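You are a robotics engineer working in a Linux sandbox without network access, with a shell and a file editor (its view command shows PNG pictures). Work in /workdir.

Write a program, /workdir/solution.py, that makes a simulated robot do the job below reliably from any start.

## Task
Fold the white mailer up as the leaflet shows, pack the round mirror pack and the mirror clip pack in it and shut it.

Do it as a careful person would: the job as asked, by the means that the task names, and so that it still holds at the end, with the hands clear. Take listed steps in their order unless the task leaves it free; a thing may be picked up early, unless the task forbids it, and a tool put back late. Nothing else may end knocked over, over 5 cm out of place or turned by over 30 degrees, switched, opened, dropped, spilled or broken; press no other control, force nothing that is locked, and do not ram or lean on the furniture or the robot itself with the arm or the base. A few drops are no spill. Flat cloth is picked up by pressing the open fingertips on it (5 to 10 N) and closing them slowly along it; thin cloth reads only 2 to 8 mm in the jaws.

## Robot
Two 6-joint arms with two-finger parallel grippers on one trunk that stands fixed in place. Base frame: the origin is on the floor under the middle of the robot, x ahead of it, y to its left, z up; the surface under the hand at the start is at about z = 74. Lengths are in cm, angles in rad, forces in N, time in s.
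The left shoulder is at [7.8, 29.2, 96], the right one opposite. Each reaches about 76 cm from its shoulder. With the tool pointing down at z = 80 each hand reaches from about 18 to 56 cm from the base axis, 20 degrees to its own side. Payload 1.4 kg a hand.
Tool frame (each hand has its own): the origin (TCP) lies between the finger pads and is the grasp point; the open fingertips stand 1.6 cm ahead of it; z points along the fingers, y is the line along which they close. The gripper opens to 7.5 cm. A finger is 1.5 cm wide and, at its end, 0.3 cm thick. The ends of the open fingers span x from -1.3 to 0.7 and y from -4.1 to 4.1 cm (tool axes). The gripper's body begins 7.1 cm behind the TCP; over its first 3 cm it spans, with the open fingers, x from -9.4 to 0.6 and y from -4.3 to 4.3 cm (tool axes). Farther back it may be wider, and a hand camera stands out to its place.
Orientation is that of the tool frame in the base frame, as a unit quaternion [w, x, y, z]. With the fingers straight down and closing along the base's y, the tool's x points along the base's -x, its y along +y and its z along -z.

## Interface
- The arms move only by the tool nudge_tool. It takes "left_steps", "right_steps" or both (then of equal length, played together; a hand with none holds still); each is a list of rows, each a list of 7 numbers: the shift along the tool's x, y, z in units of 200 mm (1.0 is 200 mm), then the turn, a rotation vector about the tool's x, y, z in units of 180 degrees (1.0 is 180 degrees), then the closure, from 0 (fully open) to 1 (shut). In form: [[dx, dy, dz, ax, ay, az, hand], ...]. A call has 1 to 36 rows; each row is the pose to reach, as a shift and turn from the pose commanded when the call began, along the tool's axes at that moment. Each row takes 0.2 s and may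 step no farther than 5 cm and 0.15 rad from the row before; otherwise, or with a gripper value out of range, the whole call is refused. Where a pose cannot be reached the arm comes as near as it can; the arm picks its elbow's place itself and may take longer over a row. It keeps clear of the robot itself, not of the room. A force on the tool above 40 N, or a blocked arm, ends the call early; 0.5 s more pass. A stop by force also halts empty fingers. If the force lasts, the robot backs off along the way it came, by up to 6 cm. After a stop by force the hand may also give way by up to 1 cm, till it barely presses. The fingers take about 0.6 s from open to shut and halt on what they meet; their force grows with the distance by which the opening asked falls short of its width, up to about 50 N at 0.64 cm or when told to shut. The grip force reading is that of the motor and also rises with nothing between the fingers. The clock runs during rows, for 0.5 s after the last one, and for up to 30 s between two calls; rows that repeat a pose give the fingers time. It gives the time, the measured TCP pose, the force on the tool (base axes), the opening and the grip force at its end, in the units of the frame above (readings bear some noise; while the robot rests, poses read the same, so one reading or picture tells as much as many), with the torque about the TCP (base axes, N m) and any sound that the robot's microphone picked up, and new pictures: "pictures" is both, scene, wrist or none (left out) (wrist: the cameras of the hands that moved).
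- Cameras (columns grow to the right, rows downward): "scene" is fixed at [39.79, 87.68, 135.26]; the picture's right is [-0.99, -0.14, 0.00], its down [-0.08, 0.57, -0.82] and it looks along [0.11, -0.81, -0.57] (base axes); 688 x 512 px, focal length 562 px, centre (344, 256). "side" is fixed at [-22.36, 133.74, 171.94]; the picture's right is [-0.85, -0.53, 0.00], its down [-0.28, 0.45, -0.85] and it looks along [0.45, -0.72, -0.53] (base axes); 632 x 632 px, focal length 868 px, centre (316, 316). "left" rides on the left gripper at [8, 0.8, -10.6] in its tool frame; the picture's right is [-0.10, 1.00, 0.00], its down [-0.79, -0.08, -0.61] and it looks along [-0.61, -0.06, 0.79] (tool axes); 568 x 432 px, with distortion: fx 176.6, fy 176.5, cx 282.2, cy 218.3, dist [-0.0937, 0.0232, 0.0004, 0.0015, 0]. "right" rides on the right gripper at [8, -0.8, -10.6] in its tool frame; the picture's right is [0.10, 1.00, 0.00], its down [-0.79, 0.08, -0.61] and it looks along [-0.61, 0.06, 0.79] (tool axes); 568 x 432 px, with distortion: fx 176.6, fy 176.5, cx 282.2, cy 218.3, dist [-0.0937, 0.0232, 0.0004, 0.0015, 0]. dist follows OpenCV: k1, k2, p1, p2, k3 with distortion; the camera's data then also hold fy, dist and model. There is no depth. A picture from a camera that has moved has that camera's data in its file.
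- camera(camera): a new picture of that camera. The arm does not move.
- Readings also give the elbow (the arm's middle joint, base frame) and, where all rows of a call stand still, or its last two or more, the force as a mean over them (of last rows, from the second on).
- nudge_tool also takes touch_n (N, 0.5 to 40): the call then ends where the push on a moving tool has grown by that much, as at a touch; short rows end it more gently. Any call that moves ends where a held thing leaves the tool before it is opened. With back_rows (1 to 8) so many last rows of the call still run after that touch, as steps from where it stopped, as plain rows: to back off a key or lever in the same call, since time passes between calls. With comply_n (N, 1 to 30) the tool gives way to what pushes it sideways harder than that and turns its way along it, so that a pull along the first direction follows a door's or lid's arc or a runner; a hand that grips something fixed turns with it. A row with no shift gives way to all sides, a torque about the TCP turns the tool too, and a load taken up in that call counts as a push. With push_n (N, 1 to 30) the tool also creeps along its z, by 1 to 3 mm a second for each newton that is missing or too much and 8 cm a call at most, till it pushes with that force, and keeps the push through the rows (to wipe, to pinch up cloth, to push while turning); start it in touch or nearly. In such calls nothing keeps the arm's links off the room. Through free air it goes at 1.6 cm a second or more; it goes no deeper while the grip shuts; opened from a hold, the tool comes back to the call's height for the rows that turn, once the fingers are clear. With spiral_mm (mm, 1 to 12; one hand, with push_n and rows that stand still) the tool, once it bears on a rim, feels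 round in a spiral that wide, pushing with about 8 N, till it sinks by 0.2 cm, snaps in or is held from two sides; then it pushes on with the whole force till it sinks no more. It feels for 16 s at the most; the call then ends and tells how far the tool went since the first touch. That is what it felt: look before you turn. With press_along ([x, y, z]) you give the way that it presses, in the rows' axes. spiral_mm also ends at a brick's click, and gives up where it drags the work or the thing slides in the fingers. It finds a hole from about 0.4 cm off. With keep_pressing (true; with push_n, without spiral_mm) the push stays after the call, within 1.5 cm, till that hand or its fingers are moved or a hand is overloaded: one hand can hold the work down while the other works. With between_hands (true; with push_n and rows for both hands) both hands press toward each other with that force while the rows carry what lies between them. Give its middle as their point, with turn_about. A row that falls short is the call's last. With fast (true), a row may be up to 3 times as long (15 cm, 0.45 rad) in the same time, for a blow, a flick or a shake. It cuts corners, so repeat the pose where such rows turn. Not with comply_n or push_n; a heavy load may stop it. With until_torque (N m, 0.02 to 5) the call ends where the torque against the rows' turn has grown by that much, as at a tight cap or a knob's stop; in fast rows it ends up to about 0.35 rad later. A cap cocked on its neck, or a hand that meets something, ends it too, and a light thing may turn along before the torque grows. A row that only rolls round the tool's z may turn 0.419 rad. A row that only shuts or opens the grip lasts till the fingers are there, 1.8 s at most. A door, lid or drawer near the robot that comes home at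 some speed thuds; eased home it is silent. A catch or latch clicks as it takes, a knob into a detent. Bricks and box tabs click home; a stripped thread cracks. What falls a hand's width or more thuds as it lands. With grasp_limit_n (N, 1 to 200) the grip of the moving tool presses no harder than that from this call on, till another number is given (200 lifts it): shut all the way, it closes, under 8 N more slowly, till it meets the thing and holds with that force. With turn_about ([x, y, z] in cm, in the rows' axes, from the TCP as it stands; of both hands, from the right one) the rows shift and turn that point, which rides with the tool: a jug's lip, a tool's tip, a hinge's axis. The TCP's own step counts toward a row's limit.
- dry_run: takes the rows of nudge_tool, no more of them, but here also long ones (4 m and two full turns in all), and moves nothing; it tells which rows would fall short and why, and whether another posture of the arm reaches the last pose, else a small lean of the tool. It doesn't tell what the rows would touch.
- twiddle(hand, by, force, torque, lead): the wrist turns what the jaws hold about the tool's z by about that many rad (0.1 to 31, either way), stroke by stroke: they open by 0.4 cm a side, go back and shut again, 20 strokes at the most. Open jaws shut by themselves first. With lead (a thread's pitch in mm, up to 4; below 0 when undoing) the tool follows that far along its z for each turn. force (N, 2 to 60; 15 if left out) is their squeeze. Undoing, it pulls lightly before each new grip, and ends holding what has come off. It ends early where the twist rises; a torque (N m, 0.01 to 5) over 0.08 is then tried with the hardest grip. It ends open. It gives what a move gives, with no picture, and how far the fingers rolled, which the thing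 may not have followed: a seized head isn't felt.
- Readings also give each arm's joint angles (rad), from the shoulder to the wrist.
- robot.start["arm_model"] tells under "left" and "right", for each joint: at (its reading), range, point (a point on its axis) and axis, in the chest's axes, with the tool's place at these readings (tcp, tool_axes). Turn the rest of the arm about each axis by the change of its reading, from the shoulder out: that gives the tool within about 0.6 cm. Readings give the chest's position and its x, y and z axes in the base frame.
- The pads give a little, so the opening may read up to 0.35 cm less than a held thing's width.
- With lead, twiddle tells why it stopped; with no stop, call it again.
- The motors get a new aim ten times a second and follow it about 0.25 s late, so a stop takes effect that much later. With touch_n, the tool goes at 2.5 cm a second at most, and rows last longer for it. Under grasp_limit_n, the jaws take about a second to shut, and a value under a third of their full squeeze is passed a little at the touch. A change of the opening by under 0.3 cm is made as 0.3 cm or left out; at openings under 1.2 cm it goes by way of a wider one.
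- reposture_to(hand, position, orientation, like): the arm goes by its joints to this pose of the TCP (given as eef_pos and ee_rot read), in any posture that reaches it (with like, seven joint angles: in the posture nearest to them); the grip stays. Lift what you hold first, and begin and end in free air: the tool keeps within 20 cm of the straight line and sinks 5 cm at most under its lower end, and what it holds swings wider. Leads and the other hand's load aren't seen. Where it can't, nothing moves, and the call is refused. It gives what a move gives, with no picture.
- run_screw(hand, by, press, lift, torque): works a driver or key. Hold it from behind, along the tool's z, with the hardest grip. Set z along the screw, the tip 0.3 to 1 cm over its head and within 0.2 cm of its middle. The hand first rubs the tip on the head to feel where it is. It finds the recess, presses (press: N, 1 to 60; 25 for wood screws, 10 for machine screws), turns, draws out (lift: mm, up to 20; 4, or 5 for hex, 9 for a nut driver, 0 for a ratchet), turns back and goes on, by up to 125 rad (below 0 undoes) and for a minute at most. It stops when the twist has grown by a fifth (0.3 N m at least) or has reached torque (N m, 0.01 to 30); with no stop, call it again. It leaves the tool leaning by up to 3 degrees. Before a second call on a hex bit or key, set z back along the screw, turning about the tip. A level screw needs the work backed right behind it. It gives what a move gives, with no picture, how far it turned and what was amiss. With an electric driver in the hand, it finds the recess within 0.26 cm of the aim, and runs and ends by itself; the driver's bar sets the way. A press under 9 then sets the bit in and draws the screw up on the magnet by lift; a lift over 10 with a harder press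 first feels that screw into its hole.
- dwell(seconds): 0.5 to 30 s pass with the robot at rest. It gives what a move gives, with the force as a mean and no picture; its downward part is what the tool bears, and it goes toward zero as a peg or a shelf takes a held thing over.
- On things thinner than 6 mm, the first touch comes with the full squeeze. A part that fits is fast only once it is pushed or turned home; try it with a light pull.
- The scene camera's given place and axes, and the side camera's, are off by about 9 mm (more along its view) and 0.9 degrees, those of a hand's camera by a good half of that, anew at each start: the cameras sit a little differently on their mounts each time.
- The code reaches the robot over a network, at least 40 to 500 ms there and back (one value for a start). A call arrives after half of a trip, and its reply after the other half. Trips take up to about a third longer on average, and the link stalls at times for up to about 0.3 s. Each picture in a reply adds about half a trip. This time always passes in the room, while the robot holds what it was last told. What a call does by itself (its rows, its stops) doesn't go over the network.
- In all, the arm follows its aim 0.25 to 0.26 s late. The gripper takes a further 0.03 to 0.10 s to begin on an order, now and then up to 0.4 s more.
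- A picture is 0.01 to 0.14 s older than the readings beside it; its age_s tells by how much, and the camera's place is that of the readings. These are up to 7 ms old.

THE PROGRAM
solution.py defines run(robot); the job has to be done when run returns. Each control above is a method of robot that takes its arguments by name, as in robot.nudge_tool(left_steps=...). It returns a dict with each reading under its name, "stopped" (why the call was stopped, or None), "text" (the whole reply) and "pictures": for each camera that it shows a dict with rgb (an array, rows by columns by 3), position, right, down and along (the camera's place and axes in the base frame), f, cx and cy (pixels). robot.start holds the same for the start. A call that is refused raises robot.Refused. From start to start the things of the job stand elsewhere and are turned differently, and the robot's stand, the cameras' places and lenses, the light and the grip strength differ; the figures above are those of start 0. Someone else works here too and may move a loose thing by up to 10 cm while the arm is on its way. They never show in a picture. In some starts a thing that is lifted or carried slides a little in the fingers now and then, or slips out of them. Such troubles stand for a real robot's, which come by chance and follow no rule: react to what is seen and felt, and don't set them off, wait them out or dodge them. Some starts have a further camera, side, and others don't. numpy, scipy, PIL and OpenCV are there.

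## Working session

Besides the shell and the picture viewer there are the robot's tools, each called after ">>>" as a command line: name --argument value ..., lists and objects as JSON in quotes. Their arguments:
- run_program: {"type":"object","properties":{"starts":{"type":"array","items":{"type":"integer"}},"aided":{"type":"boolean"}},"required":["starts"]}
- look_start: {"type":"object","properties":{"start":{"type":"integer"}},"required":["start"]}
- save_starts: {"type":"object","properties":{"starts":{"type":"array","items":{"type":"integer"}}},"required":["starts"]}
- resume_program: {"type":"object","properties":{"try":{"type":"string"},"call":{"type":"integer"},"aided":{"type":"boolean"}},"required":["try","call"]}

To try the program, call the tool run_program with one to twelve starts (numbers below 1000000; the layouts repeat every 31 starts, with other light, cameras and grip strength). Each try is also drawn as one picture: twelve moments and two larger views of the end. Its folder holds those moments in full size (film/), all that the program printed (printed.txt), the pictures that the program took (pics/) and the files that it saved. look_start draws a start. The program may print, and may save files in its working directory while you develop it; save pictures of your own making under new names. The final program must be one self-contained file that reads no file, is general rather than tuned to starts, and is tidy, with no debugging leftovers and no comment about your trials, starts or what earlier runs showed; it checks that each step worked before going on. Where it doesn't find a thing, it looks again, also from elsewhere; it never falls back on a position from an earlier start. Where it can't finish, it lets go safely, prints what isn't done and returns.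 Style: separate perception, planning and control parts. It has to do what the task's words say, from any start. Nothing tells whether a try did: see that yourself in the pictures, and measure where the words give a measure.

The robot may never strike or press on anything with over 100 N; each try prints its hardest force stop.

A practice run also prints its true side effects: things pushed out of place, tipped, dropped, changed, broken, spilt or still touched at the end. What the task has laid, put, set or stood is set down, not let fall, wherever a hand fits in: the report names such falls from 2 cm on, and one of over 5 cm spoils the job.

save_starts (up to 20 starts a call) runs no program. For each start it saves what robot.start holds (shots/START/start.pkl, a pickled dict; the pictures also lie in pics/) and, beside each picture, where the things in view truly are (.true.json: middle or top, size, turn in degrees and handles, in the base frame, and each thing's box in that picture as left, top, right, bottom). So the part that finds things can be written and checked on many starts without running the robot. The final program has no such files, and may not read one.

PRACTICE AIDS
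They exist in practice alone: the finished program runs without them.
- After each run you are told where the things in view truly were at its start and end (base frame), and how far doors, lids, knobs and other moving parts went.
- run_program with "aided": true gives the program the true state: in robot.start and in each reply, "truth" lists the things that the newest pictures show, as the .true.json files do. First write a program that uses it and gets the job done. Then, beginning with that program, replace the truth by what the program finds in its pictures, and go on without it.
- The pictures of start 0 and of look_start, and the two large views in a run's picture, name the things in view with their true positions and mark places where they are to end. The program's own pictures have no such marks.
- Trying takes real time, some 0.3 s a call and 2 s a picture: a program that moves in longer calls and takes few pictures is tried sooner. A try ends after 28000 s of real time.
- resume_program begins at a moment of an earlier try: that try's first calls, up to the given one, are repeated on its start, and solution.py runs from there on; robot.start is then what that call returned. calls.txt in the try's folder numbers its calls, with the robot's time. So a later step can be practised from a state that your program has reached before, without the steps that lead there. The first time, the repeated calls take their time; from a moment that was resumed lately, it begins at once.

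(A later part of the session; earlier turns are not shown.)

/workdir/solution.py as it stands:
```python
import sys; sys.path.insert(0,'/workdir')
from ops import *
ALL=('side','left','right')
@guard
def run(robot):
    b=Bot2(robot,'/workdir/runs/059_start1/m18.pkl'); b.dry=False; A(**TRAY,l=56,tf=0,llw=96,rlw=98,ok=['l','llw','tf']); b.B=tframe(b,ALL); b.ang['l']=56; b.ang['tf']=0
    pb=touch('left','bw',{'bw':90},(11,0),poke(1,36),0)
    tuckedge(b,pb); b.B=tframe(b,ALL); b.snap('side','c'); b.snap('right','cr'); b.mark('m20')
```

```bash
cd /workdir; cat ctl.py vis.py fk.py
```

```text
from vis import *
def rod(a,t):
    K=np.array([[0,-a[2],a[1]],[a[2],0,-a[0]],[-a[1],a[0],0]]); return np.eye(3)+np.sin(t)*K+(1-np.cos(t))*K@K
def rv(v):
    t=np.sqrt(v[0]**2+v[1]**2+v[2]**2); return rod(np.asarray(v)/t,t) if t>1e-12 else np.eye(3)
def log(R): return cv2.Rodrigues(np.ascontiguousarray(R))[0].ravel()
def X6(x): return T(rv(x[:3]),x[3:6])
def cross(a,b): return np.stack([a[...,1]*b[...,2]-a[...,2]*b[...,1],a[...,2]*b[...,0]-a[...,0]*b[...,2],a[...,0]*b[...,1]-a[...,1]*b[...,0]],-1)
BIAS=np.array([-.0008,.0025,.003,0,.001,0])
KP=np.array([80,80,80,10,10,10.])
SIG=np.r_[[.03]*6,[.008]*3,[.4]*3,[.002,.004,.004,.15,.15,.15],.002,.002,.008,.003]
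class Arm:
    def __init__(s,m,chest):
        k=[0,1,3,4,5,6]
        s.q0=np.array(m['at'])[k]; s.rng=np.array(m['range'])[k]; s.pt=np.array(m['point'])[k]+chest
        s.ax=np.array(m['axis'])[k]; s.ax/=np.linalg.norm(s.ax,axis=1)[:,None]
        s.M=T(Rot.from_matrix(np.array(m['tool_axes']).T).as_matrix(),np.array(m['tcp'])+chest)
        s.x=np.zeros(22); s.mount=None
    def chain(s,q):
        R=np.eye(3); p=np.zeros(3); P=np.empty((6,3)); A=np.empty((6,3))
        for i in range(6):
            P[i]=R@s.pt[i]+p; A[i]=R@s.ax[i]; R=R@rod(s.ax[i],q[i]-s.q0[i]); p=P[i]-R@s.pt[i]
        return T(R,p)@s.M,P,A
    def grav(s,q):
        M,P,A=s.chain(q); C=np.array([(P[2]+P[1])/2,(P[2]+P[3])/2,P[4],ap(M,[-4.4,0,-11])]); m=np.array([1.2,1.2,.8,1.])
        return np.array([(m[f:]*.0981)@(cross(C[f:]-P[j],np.array([0,0,-1.]))@A[j]) for j,f in ((1,0),(2,1),(3,2),(4,3))])
    def true(s,q,x=None,full=False,g=None):
        x=s.x if x is None else x; d=x[:6].copy(); d[1:5]+=x[18:22]*(s.grav(q) if g is None else g)
        M,P,A=s.chain(q+d); M=X6(x[12:18])@M
        return (M,P,A) if full else M
    def cam(s,q,x=None,g=None):
        x=s.x if x is None else x; return s.true(q,x,g=g)@s.mount@X6(x[6:12])
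    def ik(s,G,q,true=True,n=30):
        q=np.array(q,float); W=np.array([1,1,1,20,20,20.])
        for _ in range(n):
            M,P,A=s.true(q,full=True) if true else s.chain(q); e=np.r_[G[:3,3]-M[:3,3],log(G[:3,:3]@M[:3,:3].T)]*W
            if np.abs(e).max()<.004: break
            J=np.vstack([cross(A,M[:3,3]-P).T,A.T])*W[:,None]; d=np.linalg.solve(J.T@J+.5*np.eye(6),J.T@e); d*=min(1,.4/np.abs(d).max())
            q=np.clip(q+d,s.rng[:,0]+.04*true,s.rng[:,1]-.04*true)
        return q,float(np.linalg.norm(e))
    def lag(s,q):
        M,P,A=s.chain(q); r=np.linalg.norm((P[3]-P[1])[:2])/100; r2=np.linalg.norm((P[3]-P[2])[:2])/100
        return np.array([.0068,.0075+.04*r,.002+.06*r2,.0145,.015,.013])
    def give(s,q,F,pt=TIP):
        M,P,A=s.chain(q); return (cross(A,ap(M,pt)-P)@F[:3]/100+(A@F[3:] if len(F)>3 else 0))/KP
class Bot2(Bot):
    def __init__(s,robot,state=None):
        s.r=robot; s.last=robot.start; s.f=open('log.txt','w'); s.n=0; s.hist=[]; s.dry=True
        if state is None:
            s.kin={h:Arm(robot.start['arm_model'][h],np.array(robot.start['chest position'])) for h in H}
            s.cmd={h:s.meas(h) for h in H}; s.grip={h:0. for h in H}; s.mem={'goal':{h:s.meas(h) for h in H},'F':{h:np.zeros(3) for h in H}}
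            for h in H: s.kin[h].mount=inv(s.meas(h))@campose(robot.start['pictures'][h])
        else:
            s.kin,s.cmd,s.grip,s.mem,s.n=pickle.load(open(state,'rb'))
        s.B=s.mem.get('B',np.eye(4)); global LAST; LAST=s
    def mark(s,name): s.mem['B']=s.B; Bot.mark(s,name)
    def q(s,h): return s.kin[h].ik(s.meas(h),Bot.q(s,h),true=False)[0]
    def pose(s,h): return s.kin[h].true(s.q(h))
    def tip(s,h,pt=TIP): return ap(inv(s.B)@s.pose(h),pt)
    def go(s,left=None,right=None,step=3,turn=.1,hold=1,fresh=False,**kw):
        """waypoints: dict(p=,R=,g=,F=,pt=) in the box frame"""
        way={}
        for h,w in zip(H,(left,right)):
            if w is None: continue
            o=[(s.pose(h) if fresh else s.mem['goal'][h],s.grip[h],np.r_[s.mem['F'][h],0,0,0][:6],step,0)]
            for x in (w if isinstance(w,list) else [w]):
                M,g,F,_,_=o[-1]; L=inv(s.B)@M; pt=x.get('pt',TIP)
                o.append((s.B@at(x.get('p',ap(L,pt))+np.array(x.get('d',[0,0,0.])),x.get('R',L[:3,:3]),pt),x.get('g',g),np.r_[s.B[:3,:3]@x.get('F',np.zeros(3)),s.B[:3,:3]@x.get('M',np.zeros(3))],x.get('v',step),x.get('n',0)))
            way[h]=o
        n=max(len(w) for w in way.values())
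        for w in way.values(): w+=[w[-1]]*(n-len(w))
        pts={h:[] for h in way}
        for i in range(1,n):
            m=1
            for w in way.values():
                A,B=w[i-1][0],w[i][0]
                v=w[i][3]; m=max(m,w[i][4],np.linalg.norm(A[:3,3]-B[:3,3])/v,np.linalg.norm(log(A[:3,:3].T@B[:3,:3]))/min(turn,.08*v),np.linalg.norm(w[i][2]-w[i-1][2])/(3*v))
            m=int(np.ceil(m-1e-6))
            for h,w in way.items():
                for j in range(1,m+1): u=j/m; pts[h].append((lerp(w[i-1][0],w[i][0],u),w[i-1][1]+(w[i][1]-w[i-1][1])*u,w[i-1][2]+(w[i][2]-w[i-1][2])*u,2/m if w[i][4] else 2))
        rows={}; s.pts=pts
        for h in pts:
            K=s.kin[h]; q=s.q(h); ql=K.ik(way[h][0][0],q)[0]; gl=K.give(ql,way[h][0][2]); d=s.mem.setdefault('dir',{}).get(h,np.zeros(6)); rows[h]=[]
            for M,g,F,ease in pts[h]:
                q,e=K.ik(M,ql)
                if e>.1: s.log('UNREACHABLE',h,ap(inv(s.B)@M,TIP),q,e); raise RuntimeError('unreachable')
                gv=K.give(q,F); dq=q-ql+.1*(gv-gl); d=d+np.clip(np.where(np.abs(dq)>.0003*ease,np.sign(dq),d)-d,-ease,ease); ql=q; gl=gv
                rows[h].append((K.chain(np.clip(q+d*K.lag(q)+gv-BIAS,K.rng[:,0]+.01,K.rng[:,1]-.01))[0],g))
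            s.mem['dir'][h]=d; s.mem.setdefault('fq',{})[h]=q
        out={h:[] for h in rows}
        for i in range(len(next(iter(rows.values())))):
            pv={h:rows[h][i-1][0] if i else s.cmd[h] for h in rows}
            m=int(np.ceil(max(max(np.linalg.norm(pv[h][:3,3]-rows[h][i][0][:3,3])/4.9,np.linalg.norm(log(pv[h][:3,:3].T@rows[h][i][0][:3,:3]))/.145,.1) for h in rows)))
            for h in rows: out[h]+=[(lerp(pv[h],rows[h][i][0],j/m,np.zeros(3)),rows[h][i][1]) for j in range(1,m+1)]
        for h in out: out[h]+=[out[h][-1]]*hold
        N=len(next(iter(out.values())))
        for a in range(0,N,36):
            k={}
            for h in out:
                I=inv(s.cmd[h]); k[h+'_steps']=[[*map(float,(I@M)[:3,3]/20),*map(float,log((I@M)[:3,:3])/np.pi),float(np.clip(g,0,1))] for M,g in out[h][a:a+36]]
            if s.dry and 'fall short' in s.call('dry_run',**k)['text']: raise RuntimeError('short')
            r=s.call('nudge_tool',**k,**kw)
            for h in out: s.cmd[h],s.grip[h]=out[h][min(a+35,N-1)]
            if r['stopped']:
                for h in out: s.cmd[h]=s.meas(h); s.mem['goal'][h]=s.pose(h); s.mem['F'][h]=np.zeros(3)
                raise RuntimeError('stopped')
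        for h in out: s.mem['goal'][h]=pts[h][-1][0]; s.mem['F'][h]=pts[h][-1][2]
        return r
    def state(s,h,tag=''):
        I=inv(s.B); G=s.mem['goal'][h]; M=s.pose(h)
        s.log(tag,s.n,h[0],'goal',ap(I@G,TIP),'err',ap(I@M,TIP)-ap(I@G,TIP),'rot',np.degrees(I[:3,:3]@log(M[:3,:3]@G[:3,:3].T)).round(1),'load',s.load(h).round(2),'open',s.last[h+'_opening'])
    def load(s,h):
        K=s.kin[h]; q=s.q(h); t=(K.ik(s.cmd[h],q,true=False)[0]-q-s.mem['dir'][h]*K.lag(q)+BIAS)*KP; M,P,A=K.chain(q)
        J=np.c_[cross(A,ap(M,TIP)-P)/100,A]; w=np.linalg.lstsq(np.r_[J/np.array([.2,.6,.5,.05,.05,.05])[:,None],np.diag([.1,.1,.1,2,2,2])],np.r_[t/np.array([.2,.6,.5,.05,.05,.05]),np.zeros(6)],rcond=None)[0]
        return np.r_[s.B[:3,:3].T@w[:3],s.B[:3,:3].T@w[3:]]
    def calibrate(s,B):
        mask=np.zeros((432,568),np.uint8); mask[185:,150:420]=1; s.B=B; D=[]
        for h,sg in (('left',1),('right',-1)):
            o='right' if h=='left' else 'left'; s.B=T(p=[0,0,74])
            s.go(**{o:dict(p=[28,-sg*36,16],R=DOWN)}); s.B=B
            for p,yaw,az,tilt in [([0,8,13],0,0,0),([0,8,12],-70,-60,15),([3,0,7],-45,-45,30),([-4,2,7],30,-60,15),([5,14,7],50,0,20),([-2,16,7],-30,0,0),([-6,12,9],-90,-90,25),([8,6,9],0,-20,25)]:
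                try: s.go(**{h:dict(p=np.array(p)*[1,sg,1],R=ori(sg*yaw,sg*az,tilt))})
                except RuntimeError: continue
                s.state(h); pic=s.call('camera',camera=h)['pictures'][h]; q=s.q(h)
                CB,ok,res,sc=fit_flat(pic,inv(s.kin[h].cam(q))@B,ranges=(25,14,8,4,3,3),mask=mask)
                if (np.abs(res)<1).sum()>70: D.append((h,q,inv(CB),s.kin[h].grav(q)))
        def res(x):
            o=[]; Bx=B@T(Rz(x[46]),[x[44],x[45],0])
            for h,q,BC,g in D:
                E=inv(s.kin[h].cam(q,x[:22] if h=='left' else x[22:44],g))@Bx@BC; o.append(np.r_[E[:3,3]/.08,log(E[:3,:3])/.005])
            return np.r_[np.ravel(o),x[:44]/np.r_[SIG,SIG],x[44:]/[.05,.05,.3]]
        f=least_squares(res,np.zeros(47),loss='soft_l1',x_scale=np.r_[SIG,SIG,1,1,1]); s.kin['left'].x=f.x[:22]; s.kin['right'].x=f.x[22:44]
        s.B=B@T(Rz(f.x[46]),[f.x[44],f.x[45],0]); s.log('calib',len(D),np.abs(f.fun[:6*len(D)]).mean(),f.x[44:],f.x[6:12],f.x[28:34])
        for h in H: s.mem['goal'][h]=s.pose(h)
W=dict
def reframe(b,Bn,hands=H):
    b.B=Bn
def drag(b,Bn,pl=(0,8),pr=(0,-8),F=5):
    b.go(left=W(p=[*pl,8],R=ori(-30,-45,10),g=1),right=W(p=[*pr,8],R=ori(30,45,10),g=1))
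    b.go(left=W(p=[*pl,1]),right=W(p=[*pr,1]))
    b.go(left=W(p=[*pl,.3],F=[0,0,-F]),right=W(p=[*pr,.3],F=[0,0,-F]),step=.7)
    D=inv(b.B)@Bn
    b.go(left=W(p=ap(D,[*pl,.3]),R=D[:3,:3]@ori(-30,-45,10),F=[0,0,-F]),right=W(p=ap(D,[*pr,.3]),R=D[:3,:3]@ori(30,45,10),F=[0,0,-F]),step=.7); b.state('left'); b.state('right')
    b.go(left=W(d=[0,0,2]),right=W(d=[0,0,2]),step=1)
    b.B=Bn; b.go(left=W(p=[0,9,10]),right=W(p=[0,-9,10])); locate(b)
def locate(b):
    mask=np.zeros((432,568),np.uint8); mask[185:,150:420]=1; o=[]
    for h in H:
        pic=b.call('camera',camera=h)['pictures'][h]; C=b.kin[h].cam(b.q(h))
        CB,ok,res,sc=fit_flat(pic,inv(C)@b.B,ranges=(30,14,8,4,3,3),mask=mask); D=inv(b.B)@C@CB; o.append([D[0,3],D[1,3],np.degrees(np.arctan2(D[1,0],D[0,0]))])
    b.log('locate',np.array(o).ravel()); x,y,a=np.mean(o,0); b.B=b.B@T(Rz(a),[x,y,0]); b.log(' B',b.B[:2,3],np.degrees(np.arctan2(b.B[1,0],b.B[0,0])))
PIV={'left outer wall':(0,10.83),'right outer wall':(0,-10.83),'front wall':(-6.65,0),'back wall':(6.65,0)}
def tframe(b,cams=('side','scene'),tag=None,quiet=False):
    """true box frame and angles"""
    t=b.truth(cams); m=t.get('white mailer')
    if m is None: t.update(b.truth(('left','right'))); m=t['white mailer']
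    A=[(0,0)]; P=[m['centre'][:2]]
    for k,v in PIV.items():
        if k in t: A.append(v); P.append(t[k]['pivot'][:2])
    a=np.radians(m['yaw']+90); A=np.array(A); P=np.array(P)
    if len(A)>2:
        a0=A-A.mean(0); p0=P-P.mean(0); a=np.arctan2((a0[:,0]*p0[:,1]-a0[:,1]*p0[:,0]).sum(),(a0*p0).sum())
    R=Rz(np.degrees(a)); c=P.mean(0)-R[:2,:2]@A.mean(0)
    b.ang={''.join(w[0] for w in k.split()):v['now'] for k,v in sorted(t.items()) if 'now' in v}
    if not quiet: b.log(tag or 'T',b.n,c.round(1),round(np.degrees(a),1),*(('tilt',m['tilt'],m['centre'][2]) if m['tilt'] else ()),' '.join(f'{k}={v:.0f}' for k,v in b.ang.items() if abs(v)>1.5))
    return T(R,[*c,74])
class Fake:
    """kinematics only: catches unreachable rows and python errors"""
    class Refused(Exception): pass
    def __init__(s,ang={}): s.ang=ang; s.start=Fake.st
def _fake_call(s,name,**k):
    s.n+=1; return dict(text='',stopped=None,truth=[])
def fake(fn,ang={}):
    import collections; Fake.st=collections.defaultdict(lambda:7.)
    import builtins,sys
    Bot2.call=_fake_call; Bot2.meas=lambda s,h:s.cmd[h]; Bot2.force=lambda s,h:np.zeros(3); Bot2.snap=lambda *a,**k:None; Bot2.mark=lambda *a:None; Bot2.state=lambda *a,**k:None
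    def q(s,h):
        Q=s.mem.setdefault('fq',{}); K=s.kin[h]; q0=Q.get(h,K.q0); Q[h]=K.ik(s.cmd[h],q0,true=False,n=60)[0]; return Q[h]
    Bot2.pose=lambda s,h:s.mem["goal"][h]; Bot2.q=q; Bot2.log=lambda s,*a: print(*a) if a and str(a[0]) in('UNREACHABLE','LOW') else None
    global FAKE; FAKE=ang; os.chdir("/workdir/v")
    try: fn(Fake()); print("fake ok")
    except RuntimeError:
        import traceback; print([(f.lineno,f.name) for f in traceback.extract_tb(sys.exc_info()[2])[1:]])
FAKE=None
_tf=tframe
def tframe(b,*a,**k):
    if FAKE is not None:
        import collections; b.ang=collections.defaultdict(float,FAKE); return b.B
    return _tf(b,*a,**k)
from dev import *
import cv2
from scipy.ndimage import map_coordinates
from scipy.optimize import least_squares
def campose(p): return T(Rot.from_matrix(np.array([p['right'],p['down'],p['along']]).T).as_matrix(),p['position'])
def proj(p,X):
    x=X[...,0]/X[...,2]; y=X[...,1]/X[...,2]
    if 'dist' in p:
        k1,k2,p1,p2,k3=p['dist']; r=x*x+y*y; f=1+k1*r+k2*r*r+k3*r**3
        x,y=x*f+2*p1*x*y+p2*(r+2*x*x),y*f+p1*(r+2*y*y)+2*p2*x*y
    return np.stack([p['f']*x+p['cx'],p.get('fy',p['f'])*y+p['cy']],-1)
def rectify(p,CB,x=(-16,35),y=(-27,27),s=20,z=.3):
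    gx,gy=np.meshgrid(np.arange(x[0],x[1],1/s),np.arange(y[1],y[0],-1/s))
    uv=proj(p,ap(CB,np.stack([gx,gy,gx*0+z],-1))).astype(np.float32)
    return cv2.remap(p['rgb'],uv[...,0],uv[...,1],cv2.INTER_CUBIC)
def chroma(rgb):
    f=cv2.GaussianBlur(rgb.astype(np.float32),(0,0),.7); return np.log((f[...,0]+3)/(f[...,2]+3))
HALF=[(-12.3,0),(-12.6,.7),(-13.3,1.0),(-13.3,10.5),(-13.05,10.55),(-12.85,14.2),(-11.5,16.65),(-7.4,16.65),(-6.75,16.6),(-6.75,17.55),(-6.35,17.7),(-6.1,24.65),(-4.7,24.65),(-4.5,25),(-2.5,25),(-2.3,24.65),
 (2.3,24.65),(2.5,25),(4.5,25),(4.7,24.65),(6.1,24.65),(6.35,17.7),(6.75,17.55),(6.75,16.6),(7.4,16.65),(11.5,16.65),(12.85,14.2),(13.05,10.55),(13.75,9.9),(14.2,11.3),(15.2,12.6),(17,14.1),(19,15.35),(23.7,15.35),(25.75,9.72),(26.32,9.7),(26.4,9.1),(30.4,9.1),(31.8,8.4),(32.5,7)]
OUT=np.array(HALF+[(x,-y) for x,y in HALF[::-1][:-1]])
def samples(poly,d=.5):
    P=[];N=[];I=[]
    for i,(a,b) in enumerate(zip(poly,np.roll(poly,-1,0))):
        L=np.linalg.norm(b-a)
        if L<1.2: continue
        t=(b-a)/L
        for u in np.linspace(.35,L-.35,max(2,int(L/d))): P.append(a+u*t); N.append([-t[1],t[0]]); I.append(i)
    return np.array(P),np.array(N),np.array(I)
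SP,SN,SI=samples(OUT)
def fit_flat(p,CB,ranges=(14,8,4,3,3),mask=None):
    ch=chroma(p['rgb']); gray=cv2.GaussianBlur(p['rgb'].astype(np.float32).mean(2),(0,0),.7)
    for R in ranges:
        eye=inv(CB)[:3,3]; facing=((eye[:2]-SP)*SN).sum(1)>0
        X=np.c_[SP,np.where(facing,.15,.3)]; 
        u=proj(p,ap(CB,X)); t=proj(p,ap(CB,X+.05*np.c_[SN[:,1],-SN[:,0],0*SN[:,0]]))-u; t/=np.linalg.norm(t,axis=1)[:,None]
        n=np.c_[-t[:,1],t[:,0]]; n*=np.sign(((proj(p,ap(CB,X+.05*np.c_[SN,0*SN[:,0]]))-u)*n).sum(1))[:,None]
        s=np.arange(-R-2,R+2.01,.5); G=u[:,None]+s[None,:,None]*n[:,None]
        v=map_coordinates(ch,[G[...,1],G[...,0]],order=1,cval=np.nan); g=map_coordinates(gray,[G[...,1],G[...,0]],order=1,cval=np.nan)
        d=v[:,6:]-v[:,:-6]; d=d[:,1:-1]; ss=s[4:-4]; okb=(g[:,:-8]>.6*g[:,8:])
        d=np.where(np.isnan(d)|~okb,0,d); k=d.argmax(1); a=np.arange(len(k)); ok=(d[a,k]>.12)&(k>0)&(k<d.shape[1]-1)&(ap(CB,X)[:,2]>2)
        k=np.clip(k,1,d.shape[1]-2); den=d[a,k-1]-2*d[a,k]+d[a,k+1]; off=ss[k]+.5*np.clip(.5*(d[a,k-1]-d[a,k+1])/np.where(den<-1e-6,den,-1),-1,1)
        if mask is not None: ok&=map_coordinates(mask,[u[:,1],u[:,0]],order=0,cval=1)==0
        tg=u+off[:,None]*n
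        f=least_squares(lambda w:((proj(p,ap(T(rv(w[:3]),w[3:])@CB,X[ok]))-tg[ok])*n[ok]).sum(1),np.zeros(6),loss='cauchy',f_scale=max(.5,R/5))
        CB=T(rv(f.x[:3]),f.x[3:])@CB
    sc=np.abs(((proj(p,ap(CB,X+.05*np.c_[SN,0*SN[:,0]]))-proj(p,ap(CB,X)))*n).sum(1))/.05
    return CB,ok,f.fun,sc[ok]
def draw(p,CB):
    im=p['rgb'].copy()
    for u in proj(p,ap(CB,np.c_[SP,SP[:,0]*0+.3])):
        if np.abs(u).max()<2000: cv2.circle(im,(int(round(u[0])),int(round(u[1]))),0,(255,0,0))
    return im
import sys,ctl,json,geo,traceback,numpy as np
import solution
_go=ctl.Bot2.go; seen={}; hit={}; mar={}
LIM=float(sys.argv[1]) if len(sys.argv)>1 else 1.
def go(s,*a,**k):
    q0={h:s.mem.get('fq',{}).get(h,s.kin[h].q0) for h in ctl.H}; r=_go(s,*a,**k); d=geo.apart(s); st=traceback.extract_stack()
    ln='%d/%d'%([f.lineno for f in st if f.name=='run' and 'solution' in f.filename][-1],st[-2].lineno)
    if d[0]<4: seen[ln]=min(seen.get(ln,(9,)),d)
    for h,P in s.pts.items():
        q=q0[h]; K=s.kin[h]
        for M,g,F,_ in P[::-2][::-1]:
            q=K.ik(M,q)[0]; m=np.degrees(np.minimum(q-K.rng[:,0],K.rng[:,1]-q))
            if m.min()<8: mar[ln+h[0]]=(round(m.min()),int(m.argmin()))
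            for n,v in geo.clash(K,h,M,g,q,s.B,ctl.FAKE,LIM).items():
                if n[:2] in('f+','f-') and n[3:] in ctl.FAKE.get('ok',''.split()): continue
                o=hit.setdefault(ln+h[0],{}); o[n]=min(o.get(n,9),v)
    return r
ctl.Bot2.go=go
ctl.fake(solution.run,{}); print('apart',{k:(float(v[0]),*v[1:]) for k,v in seen.items()},'margin',mar)
for k,o in hit.items(): print(k,' '.join(f'{n}={v:.1f}' for n,v in sorted(o.items(),key=lambda x:x[1])[:6]))
```

```bash
cd /workdir; sed -n 1,175p ops.py
```

```text
from geo import *
Z=np.array([0,0,1.])
def wingpose(bw,l,w,ps,out=0,off=0,s=1):
    n='llw' if s>0 else 'rlw'; F=frames({'bw':bw,'l':l,n:w})[n]; psi=np.radians(ps)
    R=F[:3,:3]@tool([np.sin(psi),-s*np.cos(psi),0],[0,0,-s])
    return dict(p=ap(F,[20.5,12.0*s,.15+off])-out*R[:,2],R=R)

def guard(f):
    def run(robot):
        try: f(robot)
        except RuntimeError as e:
            import traceback,sys
            if ctl.FAKE is not None: raise
            print(e,[x.lineno for x in traceback.extract_tb(sys.exc_info()[2])[1:]])
        ctl.LAST.mark('end')
    return run
import ctl
def A(b=None,*pose,**k):
    if ctl.FAKE is not None:
        ctl.FAKE.update(k)
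        if pose: b.B=T(Rz(pose[2]),[pose[0],pose[1],74])
def hold(b,h,p,R,F=12,g=1,z=4,z1=0):
    b.go(**{h:[W(p=[*p,z],R=R,g=g),W(p=[*p,z1+1.2],v=1),W(p=[*p,z1],v=.4),W(F=[0,0,-F],v=1)]})
def unhold(b,h,z=4): b.go(**{h:[W(F=[0,0,0],v=1),W(d=[0,0,z])]})
def drag(b,X,y,yaw,F=10,P=((0,8.5),(0,-8.5)),R=(ori(-30,-45,12),ori(30,45,12)),z=5):
    Bn=T(Rz(yaw),[X,y,74]); P={h:np.array([*p,0.]) for h,p in zip(H,P)}; B0=b.B; R={h:B0[:3,:3].T@r for h,r in zip(H,R)}
    b.go(**{h:[W(p=P[h]+z*Z,R=R[h],g=1),W(p=P[h]+1.2*Z,v=1.5),W(p=P[h],v=.4),W(F=-F*Z,v=1)] for h in H})
    t0={h:b.tip(h)*[1,1,0] for h in H}; D=inv(B0)@Bn; tg={h:ap(D,t0[h]) for h in H}; off={h:np.zeros(3) for h in H}
    for k in range(4):
        e={h:(tg[h]-b.tip(h))*[1,1,0] for h in H}; b.log(' drag',*[e[h][:2] for h in H])
        if max(np.linalg.norm(e[h]) for h in H)<.6: break
        u={h:e[h]/max(np.linalg.norm(e[h]),.6)*(.5+.1*k)*F for h in H}
        b.go(**{h:[W(F=u[h]-F*Z),W(p=tg[h],F=u[h]-F*Z)] for h in H},step=.8)
    b.go(**{h:[W(p=b.tip(h)*[1,1,0],F=-F*Z,v=1),W(F=0*Z,v=1),W(d=z*Z)] for h in H})
def edgeR(h,o,side,lam=1.5):
    """side>0: top leans to the hand's own side (front wall) or toward the robot"""
    o3=np.array([*o,0.]); s=1 if h=='left' else -1
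    if abs(o[1])>.5: t=np.array([1,0,0]); y=[0,1,0]
    else: t=np.array([0,-s,0]); y=[s,0,0]
    return rv(np.cross(Z,o3)*np.radians(lam))@tool(-Z+t*np.tan(np.radians(side)),y)
def pinch(b,h,c,o,L,side,ang,dn=15,sq=12,gap=.5,z=3):
    R=edgeR(h,o,side); c=np.array([*c,0.]); o=np.array([*o,0.]); x=-.3-np.clip(R[2,0]*5,-.7,.7); sg=np.sign(R[:,1]@o); pm=np.array([x,0,1.6]); out=[]
    def go(*w,**k):
        b.go(**{h:list(w)},**k); w=b.last[h+'_opening']/2
        out.append('%.2f,%.2f|%.2f,%.2f'%(*((b.tip(h,[x,w*sg,1.6])-c)@np.c_[o,Z]),*((b.tip(h,[x,-w*sg,1.6])-c)@np.c_[o,Z])))
    m=c+o*(L+gap-3.75); aim=m.copy(); b.go(**{h:W(pt=pm,p=m+z*Z,R=R,g=0)})
    for k in range(3):
        go(W(pt=pm,p=aim+Z,v=1),W(pt=pm,p=aim,v=.4),W(F=-dn*Z,v=1)); e=(b.tip(h,pm)-m)@o
        if abs(e)<.2 or k==2: break
        aim-=e*o; b.go(**{h:[W(F=0*Z,v=1.5),W(d=1.5*Z,v=1)]})
    go(W(g=(gap+e+.3)/7.5,F=-dn*Z),hold=4,grasp_limit_n=30)
    go(W(g=.35,F=-dn*Z),hold=3,grasp_limit_n=sq); w=b.last[h+'_opening']/2
    if 2*w<L-1 and ctl.FAKE is None:
        b.log('P miss',*out); b.go(**{h:[W(F=0*Z,v=1.5),W(d=2*Z,v=1)]}); return pinch(b,h,c[:2],o[:2],L,side,ang,dn,sq,gap+.35,z)
    pi=np.array([x,-w*sg,1.6]); p=ap(inv(b.B)@b.mem['goal'][h],pi); p[2]=.1
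    go(*[W(pt=pi,p=p,R=rv(np.cross(o,Z)*np.radians(a))@R,F=-dn*Z,v=.25 if a<4 else 1.3) for a in [3,*np.linspace(0,ang,int(ang/6)+2)[1:]]],turn=.11)
    b.log('P',*out); return pi
def wing(b):
    b.go(right=W(p=[-4,-16,6],R=ori(90,0,25)))
    pinch(b,'left',(21,9.72),(0,1),5.63,30,45)
    b.go(left=[W(g=0,F=[0,0,-12]),W(F=[0,0,0],v=1),W(d=[0,4,3],v=1)]); b.go(left=W(d=[0,3,4],R=edgeR('left',(0,1),30)))
def backwall(b,top=158,dbg=True):
    hold(b,'right',(-2,-3),ori(90,10,30),F=16)
    P=wingpose; R=P(0,0,30,4)['R']; lo=np.array([-.3,-1.9*np.sign(R[2,1]),1.6])
    b.go(left=[W(pt=lo,p=[21,17,3],R=R,g=.5),W(pt=lo,p=[21,16.5,.7],v=1),W(pt=lo,p=[20.7,13.6,.7],v=.7),W(**P(0,0,30,4,0,1.2),v=.7)])
    b.go(left=W(**P(0,0,30,4),g=1),hold=8,grasp_limit_n=25); b.state('left')
    def wp(bw,l,w,ps,Mb,Ml):
        f=(Mb-Ml)/.067; t=np.radians(bw); F=f*np.array([-np.sin(t),0,np.cos(t)]); x=P(bw,l,w,ps); x['p']=x['p']+.06*F
        return W(**x,F=F,M=[0,-Ml+f*.071*np.cos(np.radians(l)),0],v=1)
    b.go(left=[wp(bw,3,np.interp(bw,[40,100],[30,10]),np.interp(bw,[0,100],[4,-28]),.1+bw/300,.05+bw/600) for bw in (15,30,45,60,75,90,102)])
    if dbg: b.state('left'); tframe(b,('side','left'))
    for bw in (115,128,top):
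        b.go(left=wp(bw,105-bw,10,-28,.1+bw/350,(105-bw)/220))
        if dbg: b.state('left'); tframe(b,('side','left'))
    b.call('dwell',seconds=25)
    b.go(left=[wp(120,-24,10,-28,.2,0),wp(100,-18,10,-25,0,0),wp(86,-15,10,-22,0,0)])
    b.go(left=W(g=.4),hold=3); b.go(left=W(**P(86,-15,10,-22,6)),step=1.5); unhold(b,'right'); b.go(right=W(p=[-3,-12,10],R=ori(90,60,25)))
def frontwall(b):
    b.go(right=W(p=[0,-14,10],R=ori(90,70,25),g=1),left=W(p=[-6,16,10],R=edgeR('left',(-1,0),20),g=0))
    pinch(b,'left',(-6.65,4),(-1,0),6.65,20,36,gap=.8,sq=16); b.call('dwell',seconds=10); tframe(b,('left',))
    b.go(left=[W(g=0,F=[0,0,-12]),W(F=[0,0,0],v=1),W(d=[-1.5,0,2.5],v=1),W(d=[-2,2,3],R=edgeR('left',(-1,0),25))]); b.B=tframe(b,('left','side'))
def sweep(b,t0,top,y=3.5):
    first=top<110; Fh=17
    hold(b,'right',(-.5,-7) if first else (2,-7.8),ori(90,85,25),F=Fh)
    def wp(t,h=None,out=0,v=1,k=1):
        lam,g,f,c=[np.interp(t,[10,45,65,85,105,125,145],x) for x in ([22,22,20,15,10,5,5],[0,0,.2,.35,.35,.35,.35],[3,4,5.5,6.5,7.5,8,9],[3,2,2,4,4,2,0])]
        f*=k*min(1,(t-t0)/15); c*=k; h=1.1 if h is None else h
        u=np.array([-np.cos(np.radians(t)),0,np.sin(np.radians(t))]); n=np.array([u[2],0,-u[0]]); F=f*n-c*u
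        a=np.radians(max(t,90-lam)); p=np.array([-6.65-out,y,.15])+6.65*u-.15*n-h*np.array([-np.cos(a),0,np.sin(a)])
        return W(pt=[.3,-3.75*(1-g),1.6],p=p+.06*F,R=edgeR('left',(-1,0),33,lam),g=g,F=F,v=v)
    def both(w): b.go(left=w,right=[W(F=[-.6*x['F'][0],0,-Fh]) for x in w])
    b.go(left=[wp(t0,-2,1.2,3,0),wp(t0,1,.8,.7,0)]); b.state('left')
    both([wp(t0,v=.4),wp(t0+4,v=.3)]+[wp(t,v=.6 if t<40 else 1) for t in np.linspace(t0+15,top,6)]); b.state('left'); tframe(b,('side','left'))
    b.call('dwell',seconds=3 if first else 25)
    both([wp(top*u,k=k) for u,k in ((.88,.5),(.74,.1),(.6,0),(.48,0))]); b.go(left=W(d=[-1,1,4])); unhold(b,'right',9); b.B=tframe(b,('side','left'))
def sides(s): return ('left','right','l') if s>0 else ('right','left','r')
def so(s,yaw,az,tl): return ori(s*yaw,s*az,tl)
def ear(b,s,back,top=135,dwell=15):
    h,o,n=sides(s); k=n+('be' if back else 'fe'); A0=dict(b.ang); t0=A0.get(k,0); A0.update(fw=86,bw=85)
    ts=[-45,0,60,135]; O=np.array([(40,-80,40),(60,-90,35),(65,-90,28),(60,-45,22)] if back else [(55,0,15),(58,-15,16),(60,-70,15),(55,-100,12)],float)
    def wp(t,f=1,off=0,v=1.2):
        w=(t-t0)/(140-t0); a={**A0,k:t}; R=so(s,*[np.interp(t,ts,c) for c in O.T]); N=frames(a)[k][:3,2]; F=f*(.4+1.4*w)*N
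        r=np.interp(t,ts,[4.8,4.8,4.4,3.9])
        return W(p=touch(h,k,a,((6.65+3.2)*(1 if back else -1),s*(10.5+r)),R)-off*N+.08*F,R=R,g=1,F=F,v=v)
    x=wp(t0,0,1.2,v=1.5); out=np.array([0,4.5*s,0]) if back else 4.5*Z
    b.go(**{h:[{**x,'p':x['p']+out+(np.array([-7,2*s,6]) if back else 0),'v':3},{**x,'p':x['p']+out},x]})
    for ta,tb in ((t0+10,30),(50,top)):
        b.go(**{h:[wp(t) for t in np.linspace(ta,tb,6)]}); b.state(h); tframe(b,('side',h))
    b.call('dwell',seconds=dwell)
    x=wp(top*.5,0,.7); b.go(**{h:[wp(top*.85,.5),wp(top*.68,0),x,{**x,'p':x['p']+[-2*back,2*s,6]}]})
def wallback(b,t=79,y=3.5):
    R=edgeR('left',(-1,0),25,0); p=touch('left','fw',{'fw':t},(-11.8,y),R,1,inner=True); p0=p+[3.5,0,0]
    b.go(left=[W(p=p0+4*Z,R=R,g=1),W(p=p0,v=1.5),W(p=p,v=.8)]); b.state('left'); tframe(b,('side','left')); b.go(left=[W(p=p0,v=1),W(p=p0+5*Z)])
def roll_plan(s,b0,A0):
    h,o,n=sides(s); A_,B_=('f+','f-')[::s]; out=[]
    for al,be,r,tl,wmax in ((0,b0,5.2,50,0),(3,b0+20,5.2,50,0),(10,58,5.2,45,0),(24,74,5.1,40,2),(43,86,5,35,5),(62,98,5,30,7.4),(75,116,4.9,24,7.4),(80,140,4.8,17,7.4),(83,163,4.6,10,7.4),(88,178,4.5,3,7.4)):
        a={**A0,n+'ow':al,n+'wt':be*(.25+.25*(be/180)**2),n+'iw':be*(.75-.25*(be/180)**2)}; R=Ry(-8)@so(s,0,-90,tl); F=frames(a); ys=np.array([0,s,0.])
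        pB=touch(h,n+'iw',a,(-.5,s*(18.21+r)),R,1,(B_,)); N=F[n+'ow'][:3,2]
        w=float(np.clip(-((pB-ap(F[n+'ow'],[0,s*12,0]))@N)/((R@ys)@N),0,wmax)) if al>20 else 0
        fn=(9+.07*be)/r; Fv=-fn*F[n+'ow'][:3,1]*s if be<125 else np.array([0,-1.5*s,-fn*np.sin(np.radians(be))])
        out.append((W(pt=[-.3,-s*w/2,1.6],p=pB+.08*Fv,R=R,g=1-w/7.5,F=Fv,v=1),a))
    return out
def sidelift(b,s):
    h,o,n=sides(s); pinch(b,h,(0,18.21*s),(0,s),6.44,16,37,gap=.7,sq=16); tframe(b,('side',h)); b.call('dwell',seconds=5)
    b.go(**{h:[W(g=0,F=[0,0,-12]),W(F=[0,0,0],v=1),W(d=[0,2*s,2.5],v=1),W(d=[0,8*s,4],R=so(s,0,-90,0))]}); b.B=tframe(b,('side',h))
def roll(b,s):
    h,o,n=sides(s); b0=b.ang.get(n+'iw',10)+b.ang.get(n+'wt',10); P=[x for x,a in roll_plan(s,b0,dict(b.ang))]; x=P[0]; p=x['p']*[1,1,0]+max(.6,x['p'][2])*Z
    b.go(**{h:[{**x,'p':p+[0,4*s,4],'v':3},{**x,'p':p+[0,2.5*s,0]},{**x,'p':p}]},grasp_limit_n=30)
    b.go(**{h:P[1:5]}); b.state(h); tframe(b,('side',h))
    b.go(**{h:P[5:-1]}); b.state(h); tframe(b,('side',h))
def seat(b,s):
    h,o,n=sides(s); R=Ry(-8)@so(s,0,-90,2); go=lambda *w,**k: b.go(**{h:list(w)},**k)
    go(W(g=.55,p=[-.3,10.1*s,2.5],R=R,v=.8),W(p=[-.3,10.1*s,.8],v=.6))
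    go(W(p=[-.3,10.5*s,.8],g=.85,n=8),W(g=1,n=3),hold=6,grasp_limit_n=45); b.state(h,'pinch'); tframe(b,('side',h))
    go(W(v=1),hold=8,grasp_limit_n=7); go(W(F=-10*Z,v=1),hold=5); go(W(F=-10*Z,v=1),hold=8,grasp_limit_n=4); b.state(h,'sunk')
    go(W(v=1)); go(W(g=.6),hold=3); go(W(p=[0,10.35*s,9.5],v=1.5)); go(W(g=1),hold=8,grasp_limit_n=20); tframe(b,('side',h))
    go(W(p=[0,10.45*s,7.1],v=.5),W(F=-20*Z,v=.7)); b.state(h,'press'); go(W(v=1.5),W(d=4*Z))
TRAY=dict(fw=89,bw=89,lfe=90,lbe=90,rfe=90,rbe=90,low=90,lwt=90,liw=90,row=90,rwt=90,riw=90)
def aim(s,az,el,roll=0):
    """fingers toward azimuth az (left hand; mirrored for s<0), el below the horizontal, camera below"""
    return Rz(s*az)@Ry(el-90)@DOWN@Rz(s*roll)
def wingfold(s,l,t,r=4.2,out=0,back=0,lt=None):
    n='llw' if s>0 else 'rlw'; F=frames({'bw':89,'l':l,n:t}); lt=l if lt is None else lt
    R=aim(s,-78,21); R=Ry(np.clip(-lt+1,-10,10))@R; w=np.interp(t,[0,60,100,130,180],[3,5.8,5.6,3.9,.6]); sg=-np.sign(R[0,1])
    return dict(pt=[-.3,sg*w/2,1.6],p=ap(F[n],[20.3,s*(9.72+r),-back-np.interp(t,[0,60,110],[.5,.3,0])])+[0,s*out,0],R=R,g=1-w/7.5)
def rimhold(b,s,F=14):
    h=sides(s)[0]; R=Ry(-12)@so(s,0,-90,30); p=np.array([-3.5,10.5*s,7.05])
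    b.go(**{h:W(p=p+[0,3*s,5],R=R,g=1)},hold=5,grasp_limit_n=20); b.go(**{h:[W(p=p+1.2*Z,v=1.5),W(p=p,v=.4),W(F=-F*Z,v=1)]}); b.state(h,'rim')
def wingop(b,s,top=172,dwell=15):
    h,o,n=sides(s); l0=b.ang.get('l',-30); t0=b.ang.get(n+'lw',0); go=lambda *w,**k: b.go(**{h:list(w)},**k)
    def wp(t,l,f=1,**k):
        x=wingfold(s,l,t,**k); N=frames({'bw':89,'l':l,n+'lw':t})[n+'lw'][:3,2]; F=f*np.interp(t,[0,30,110,140,170],[.3,1.2,2.2,1.5,0])*N
        if t>110: F=F*[0,1,0]
        return W(**{**x,'p':x['p']+.08*F},F=F,v=1)
    x=wp(t0,l0,0,back=1.5,out=4.5); go({**x,'p':x['p']+[-6,2*s,4],'v':3,'R':aim(s,-65,40)},{**x,'v':2},wp(t0,l0,0,back=1.5),grasp_limit_n=20)
    l1=max(l0+14,-8)
    for seg in (((t0+10,l0+7),(35,l0+13)),((55,(l0+15+l1)/2),(75,l1),(95,l1)),((115,l1),(135,l1)),((155,l1),(top,l1))):
        go(*[wp(t,l) for t,l in seg]); b.state(h); tframe(b,('side',h,o))
    b.call('dwell',seconds=dwell)
    go(*[wp(t,l1,0) for t in (150,130,110,95)]); go(wp(90,l1,0,out=6))
def lidpt(h,e,tf,uv,R,k='tf'):
    a={'bw':91,'l':89-e,'tf':tf}; return touch(h,k,a,uv,R),frames(a)
def swing(b,e1=22):
    e0=91-b.ang.get('l',0); w=[]
    for e in np.linspace(e0+8,e1,7):
        u=np.interp(e,[30,95],[1,0]); R=aim(1,-83+25*u,22+36*u); p,F=lidpt('left',e,0,(23.5,6),R,'l'); w.append(W(p=p,R=R,g=1,F=F['l'][:3,2]*np.interp(e,[20,e0],[1.1,0]),v=1.2))
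    b.go(left=[{**w[0],'p':w[0]['p']+[0,9,0],'v':3},w[0]]); b.go(left=w[1:4]); b.state('left'); tframe(b,('side','left','right')); b.go(left=w[4:]); b.state('left'); tframe(b,('side','left','right'))
    b.go(left=[{**x,'F':0*Z} for x in w[-2:-5:-1]]+[W(d=[0,3,4])])
def tuckpath(b,y=1,r=4):
    e0=89-b.ang['l']; R=aim(1,-55,52); go=lambda *w,**k: b.go(left=list(w),**k)
    def wp(e,tf,f=1,off=0):
        p,Fr=lidpt('left',e,tf,(26.32+r,y),R); c=[ap(Fr['l'],[13.37,0,.15]),ap(Fr['l'],[26.32,0,.15])]
        J=np.array([[-(p-x)[2],(p-x)[0]] for x in c])/100; M=f*.003*np.array([np.clip(.6*(e0-e)+4,0,32),.42*tf+7*(tf>5)])
        fx,fz=np.linalg.solve(J.T@J+np.eye(2)*1e-4,J.T@M); F=np.array([fx,0,fz])
        return W(p=p+.08*F-off*Fr['tf'][:3,2],R=R,g=1,F=F,v=.8)
```

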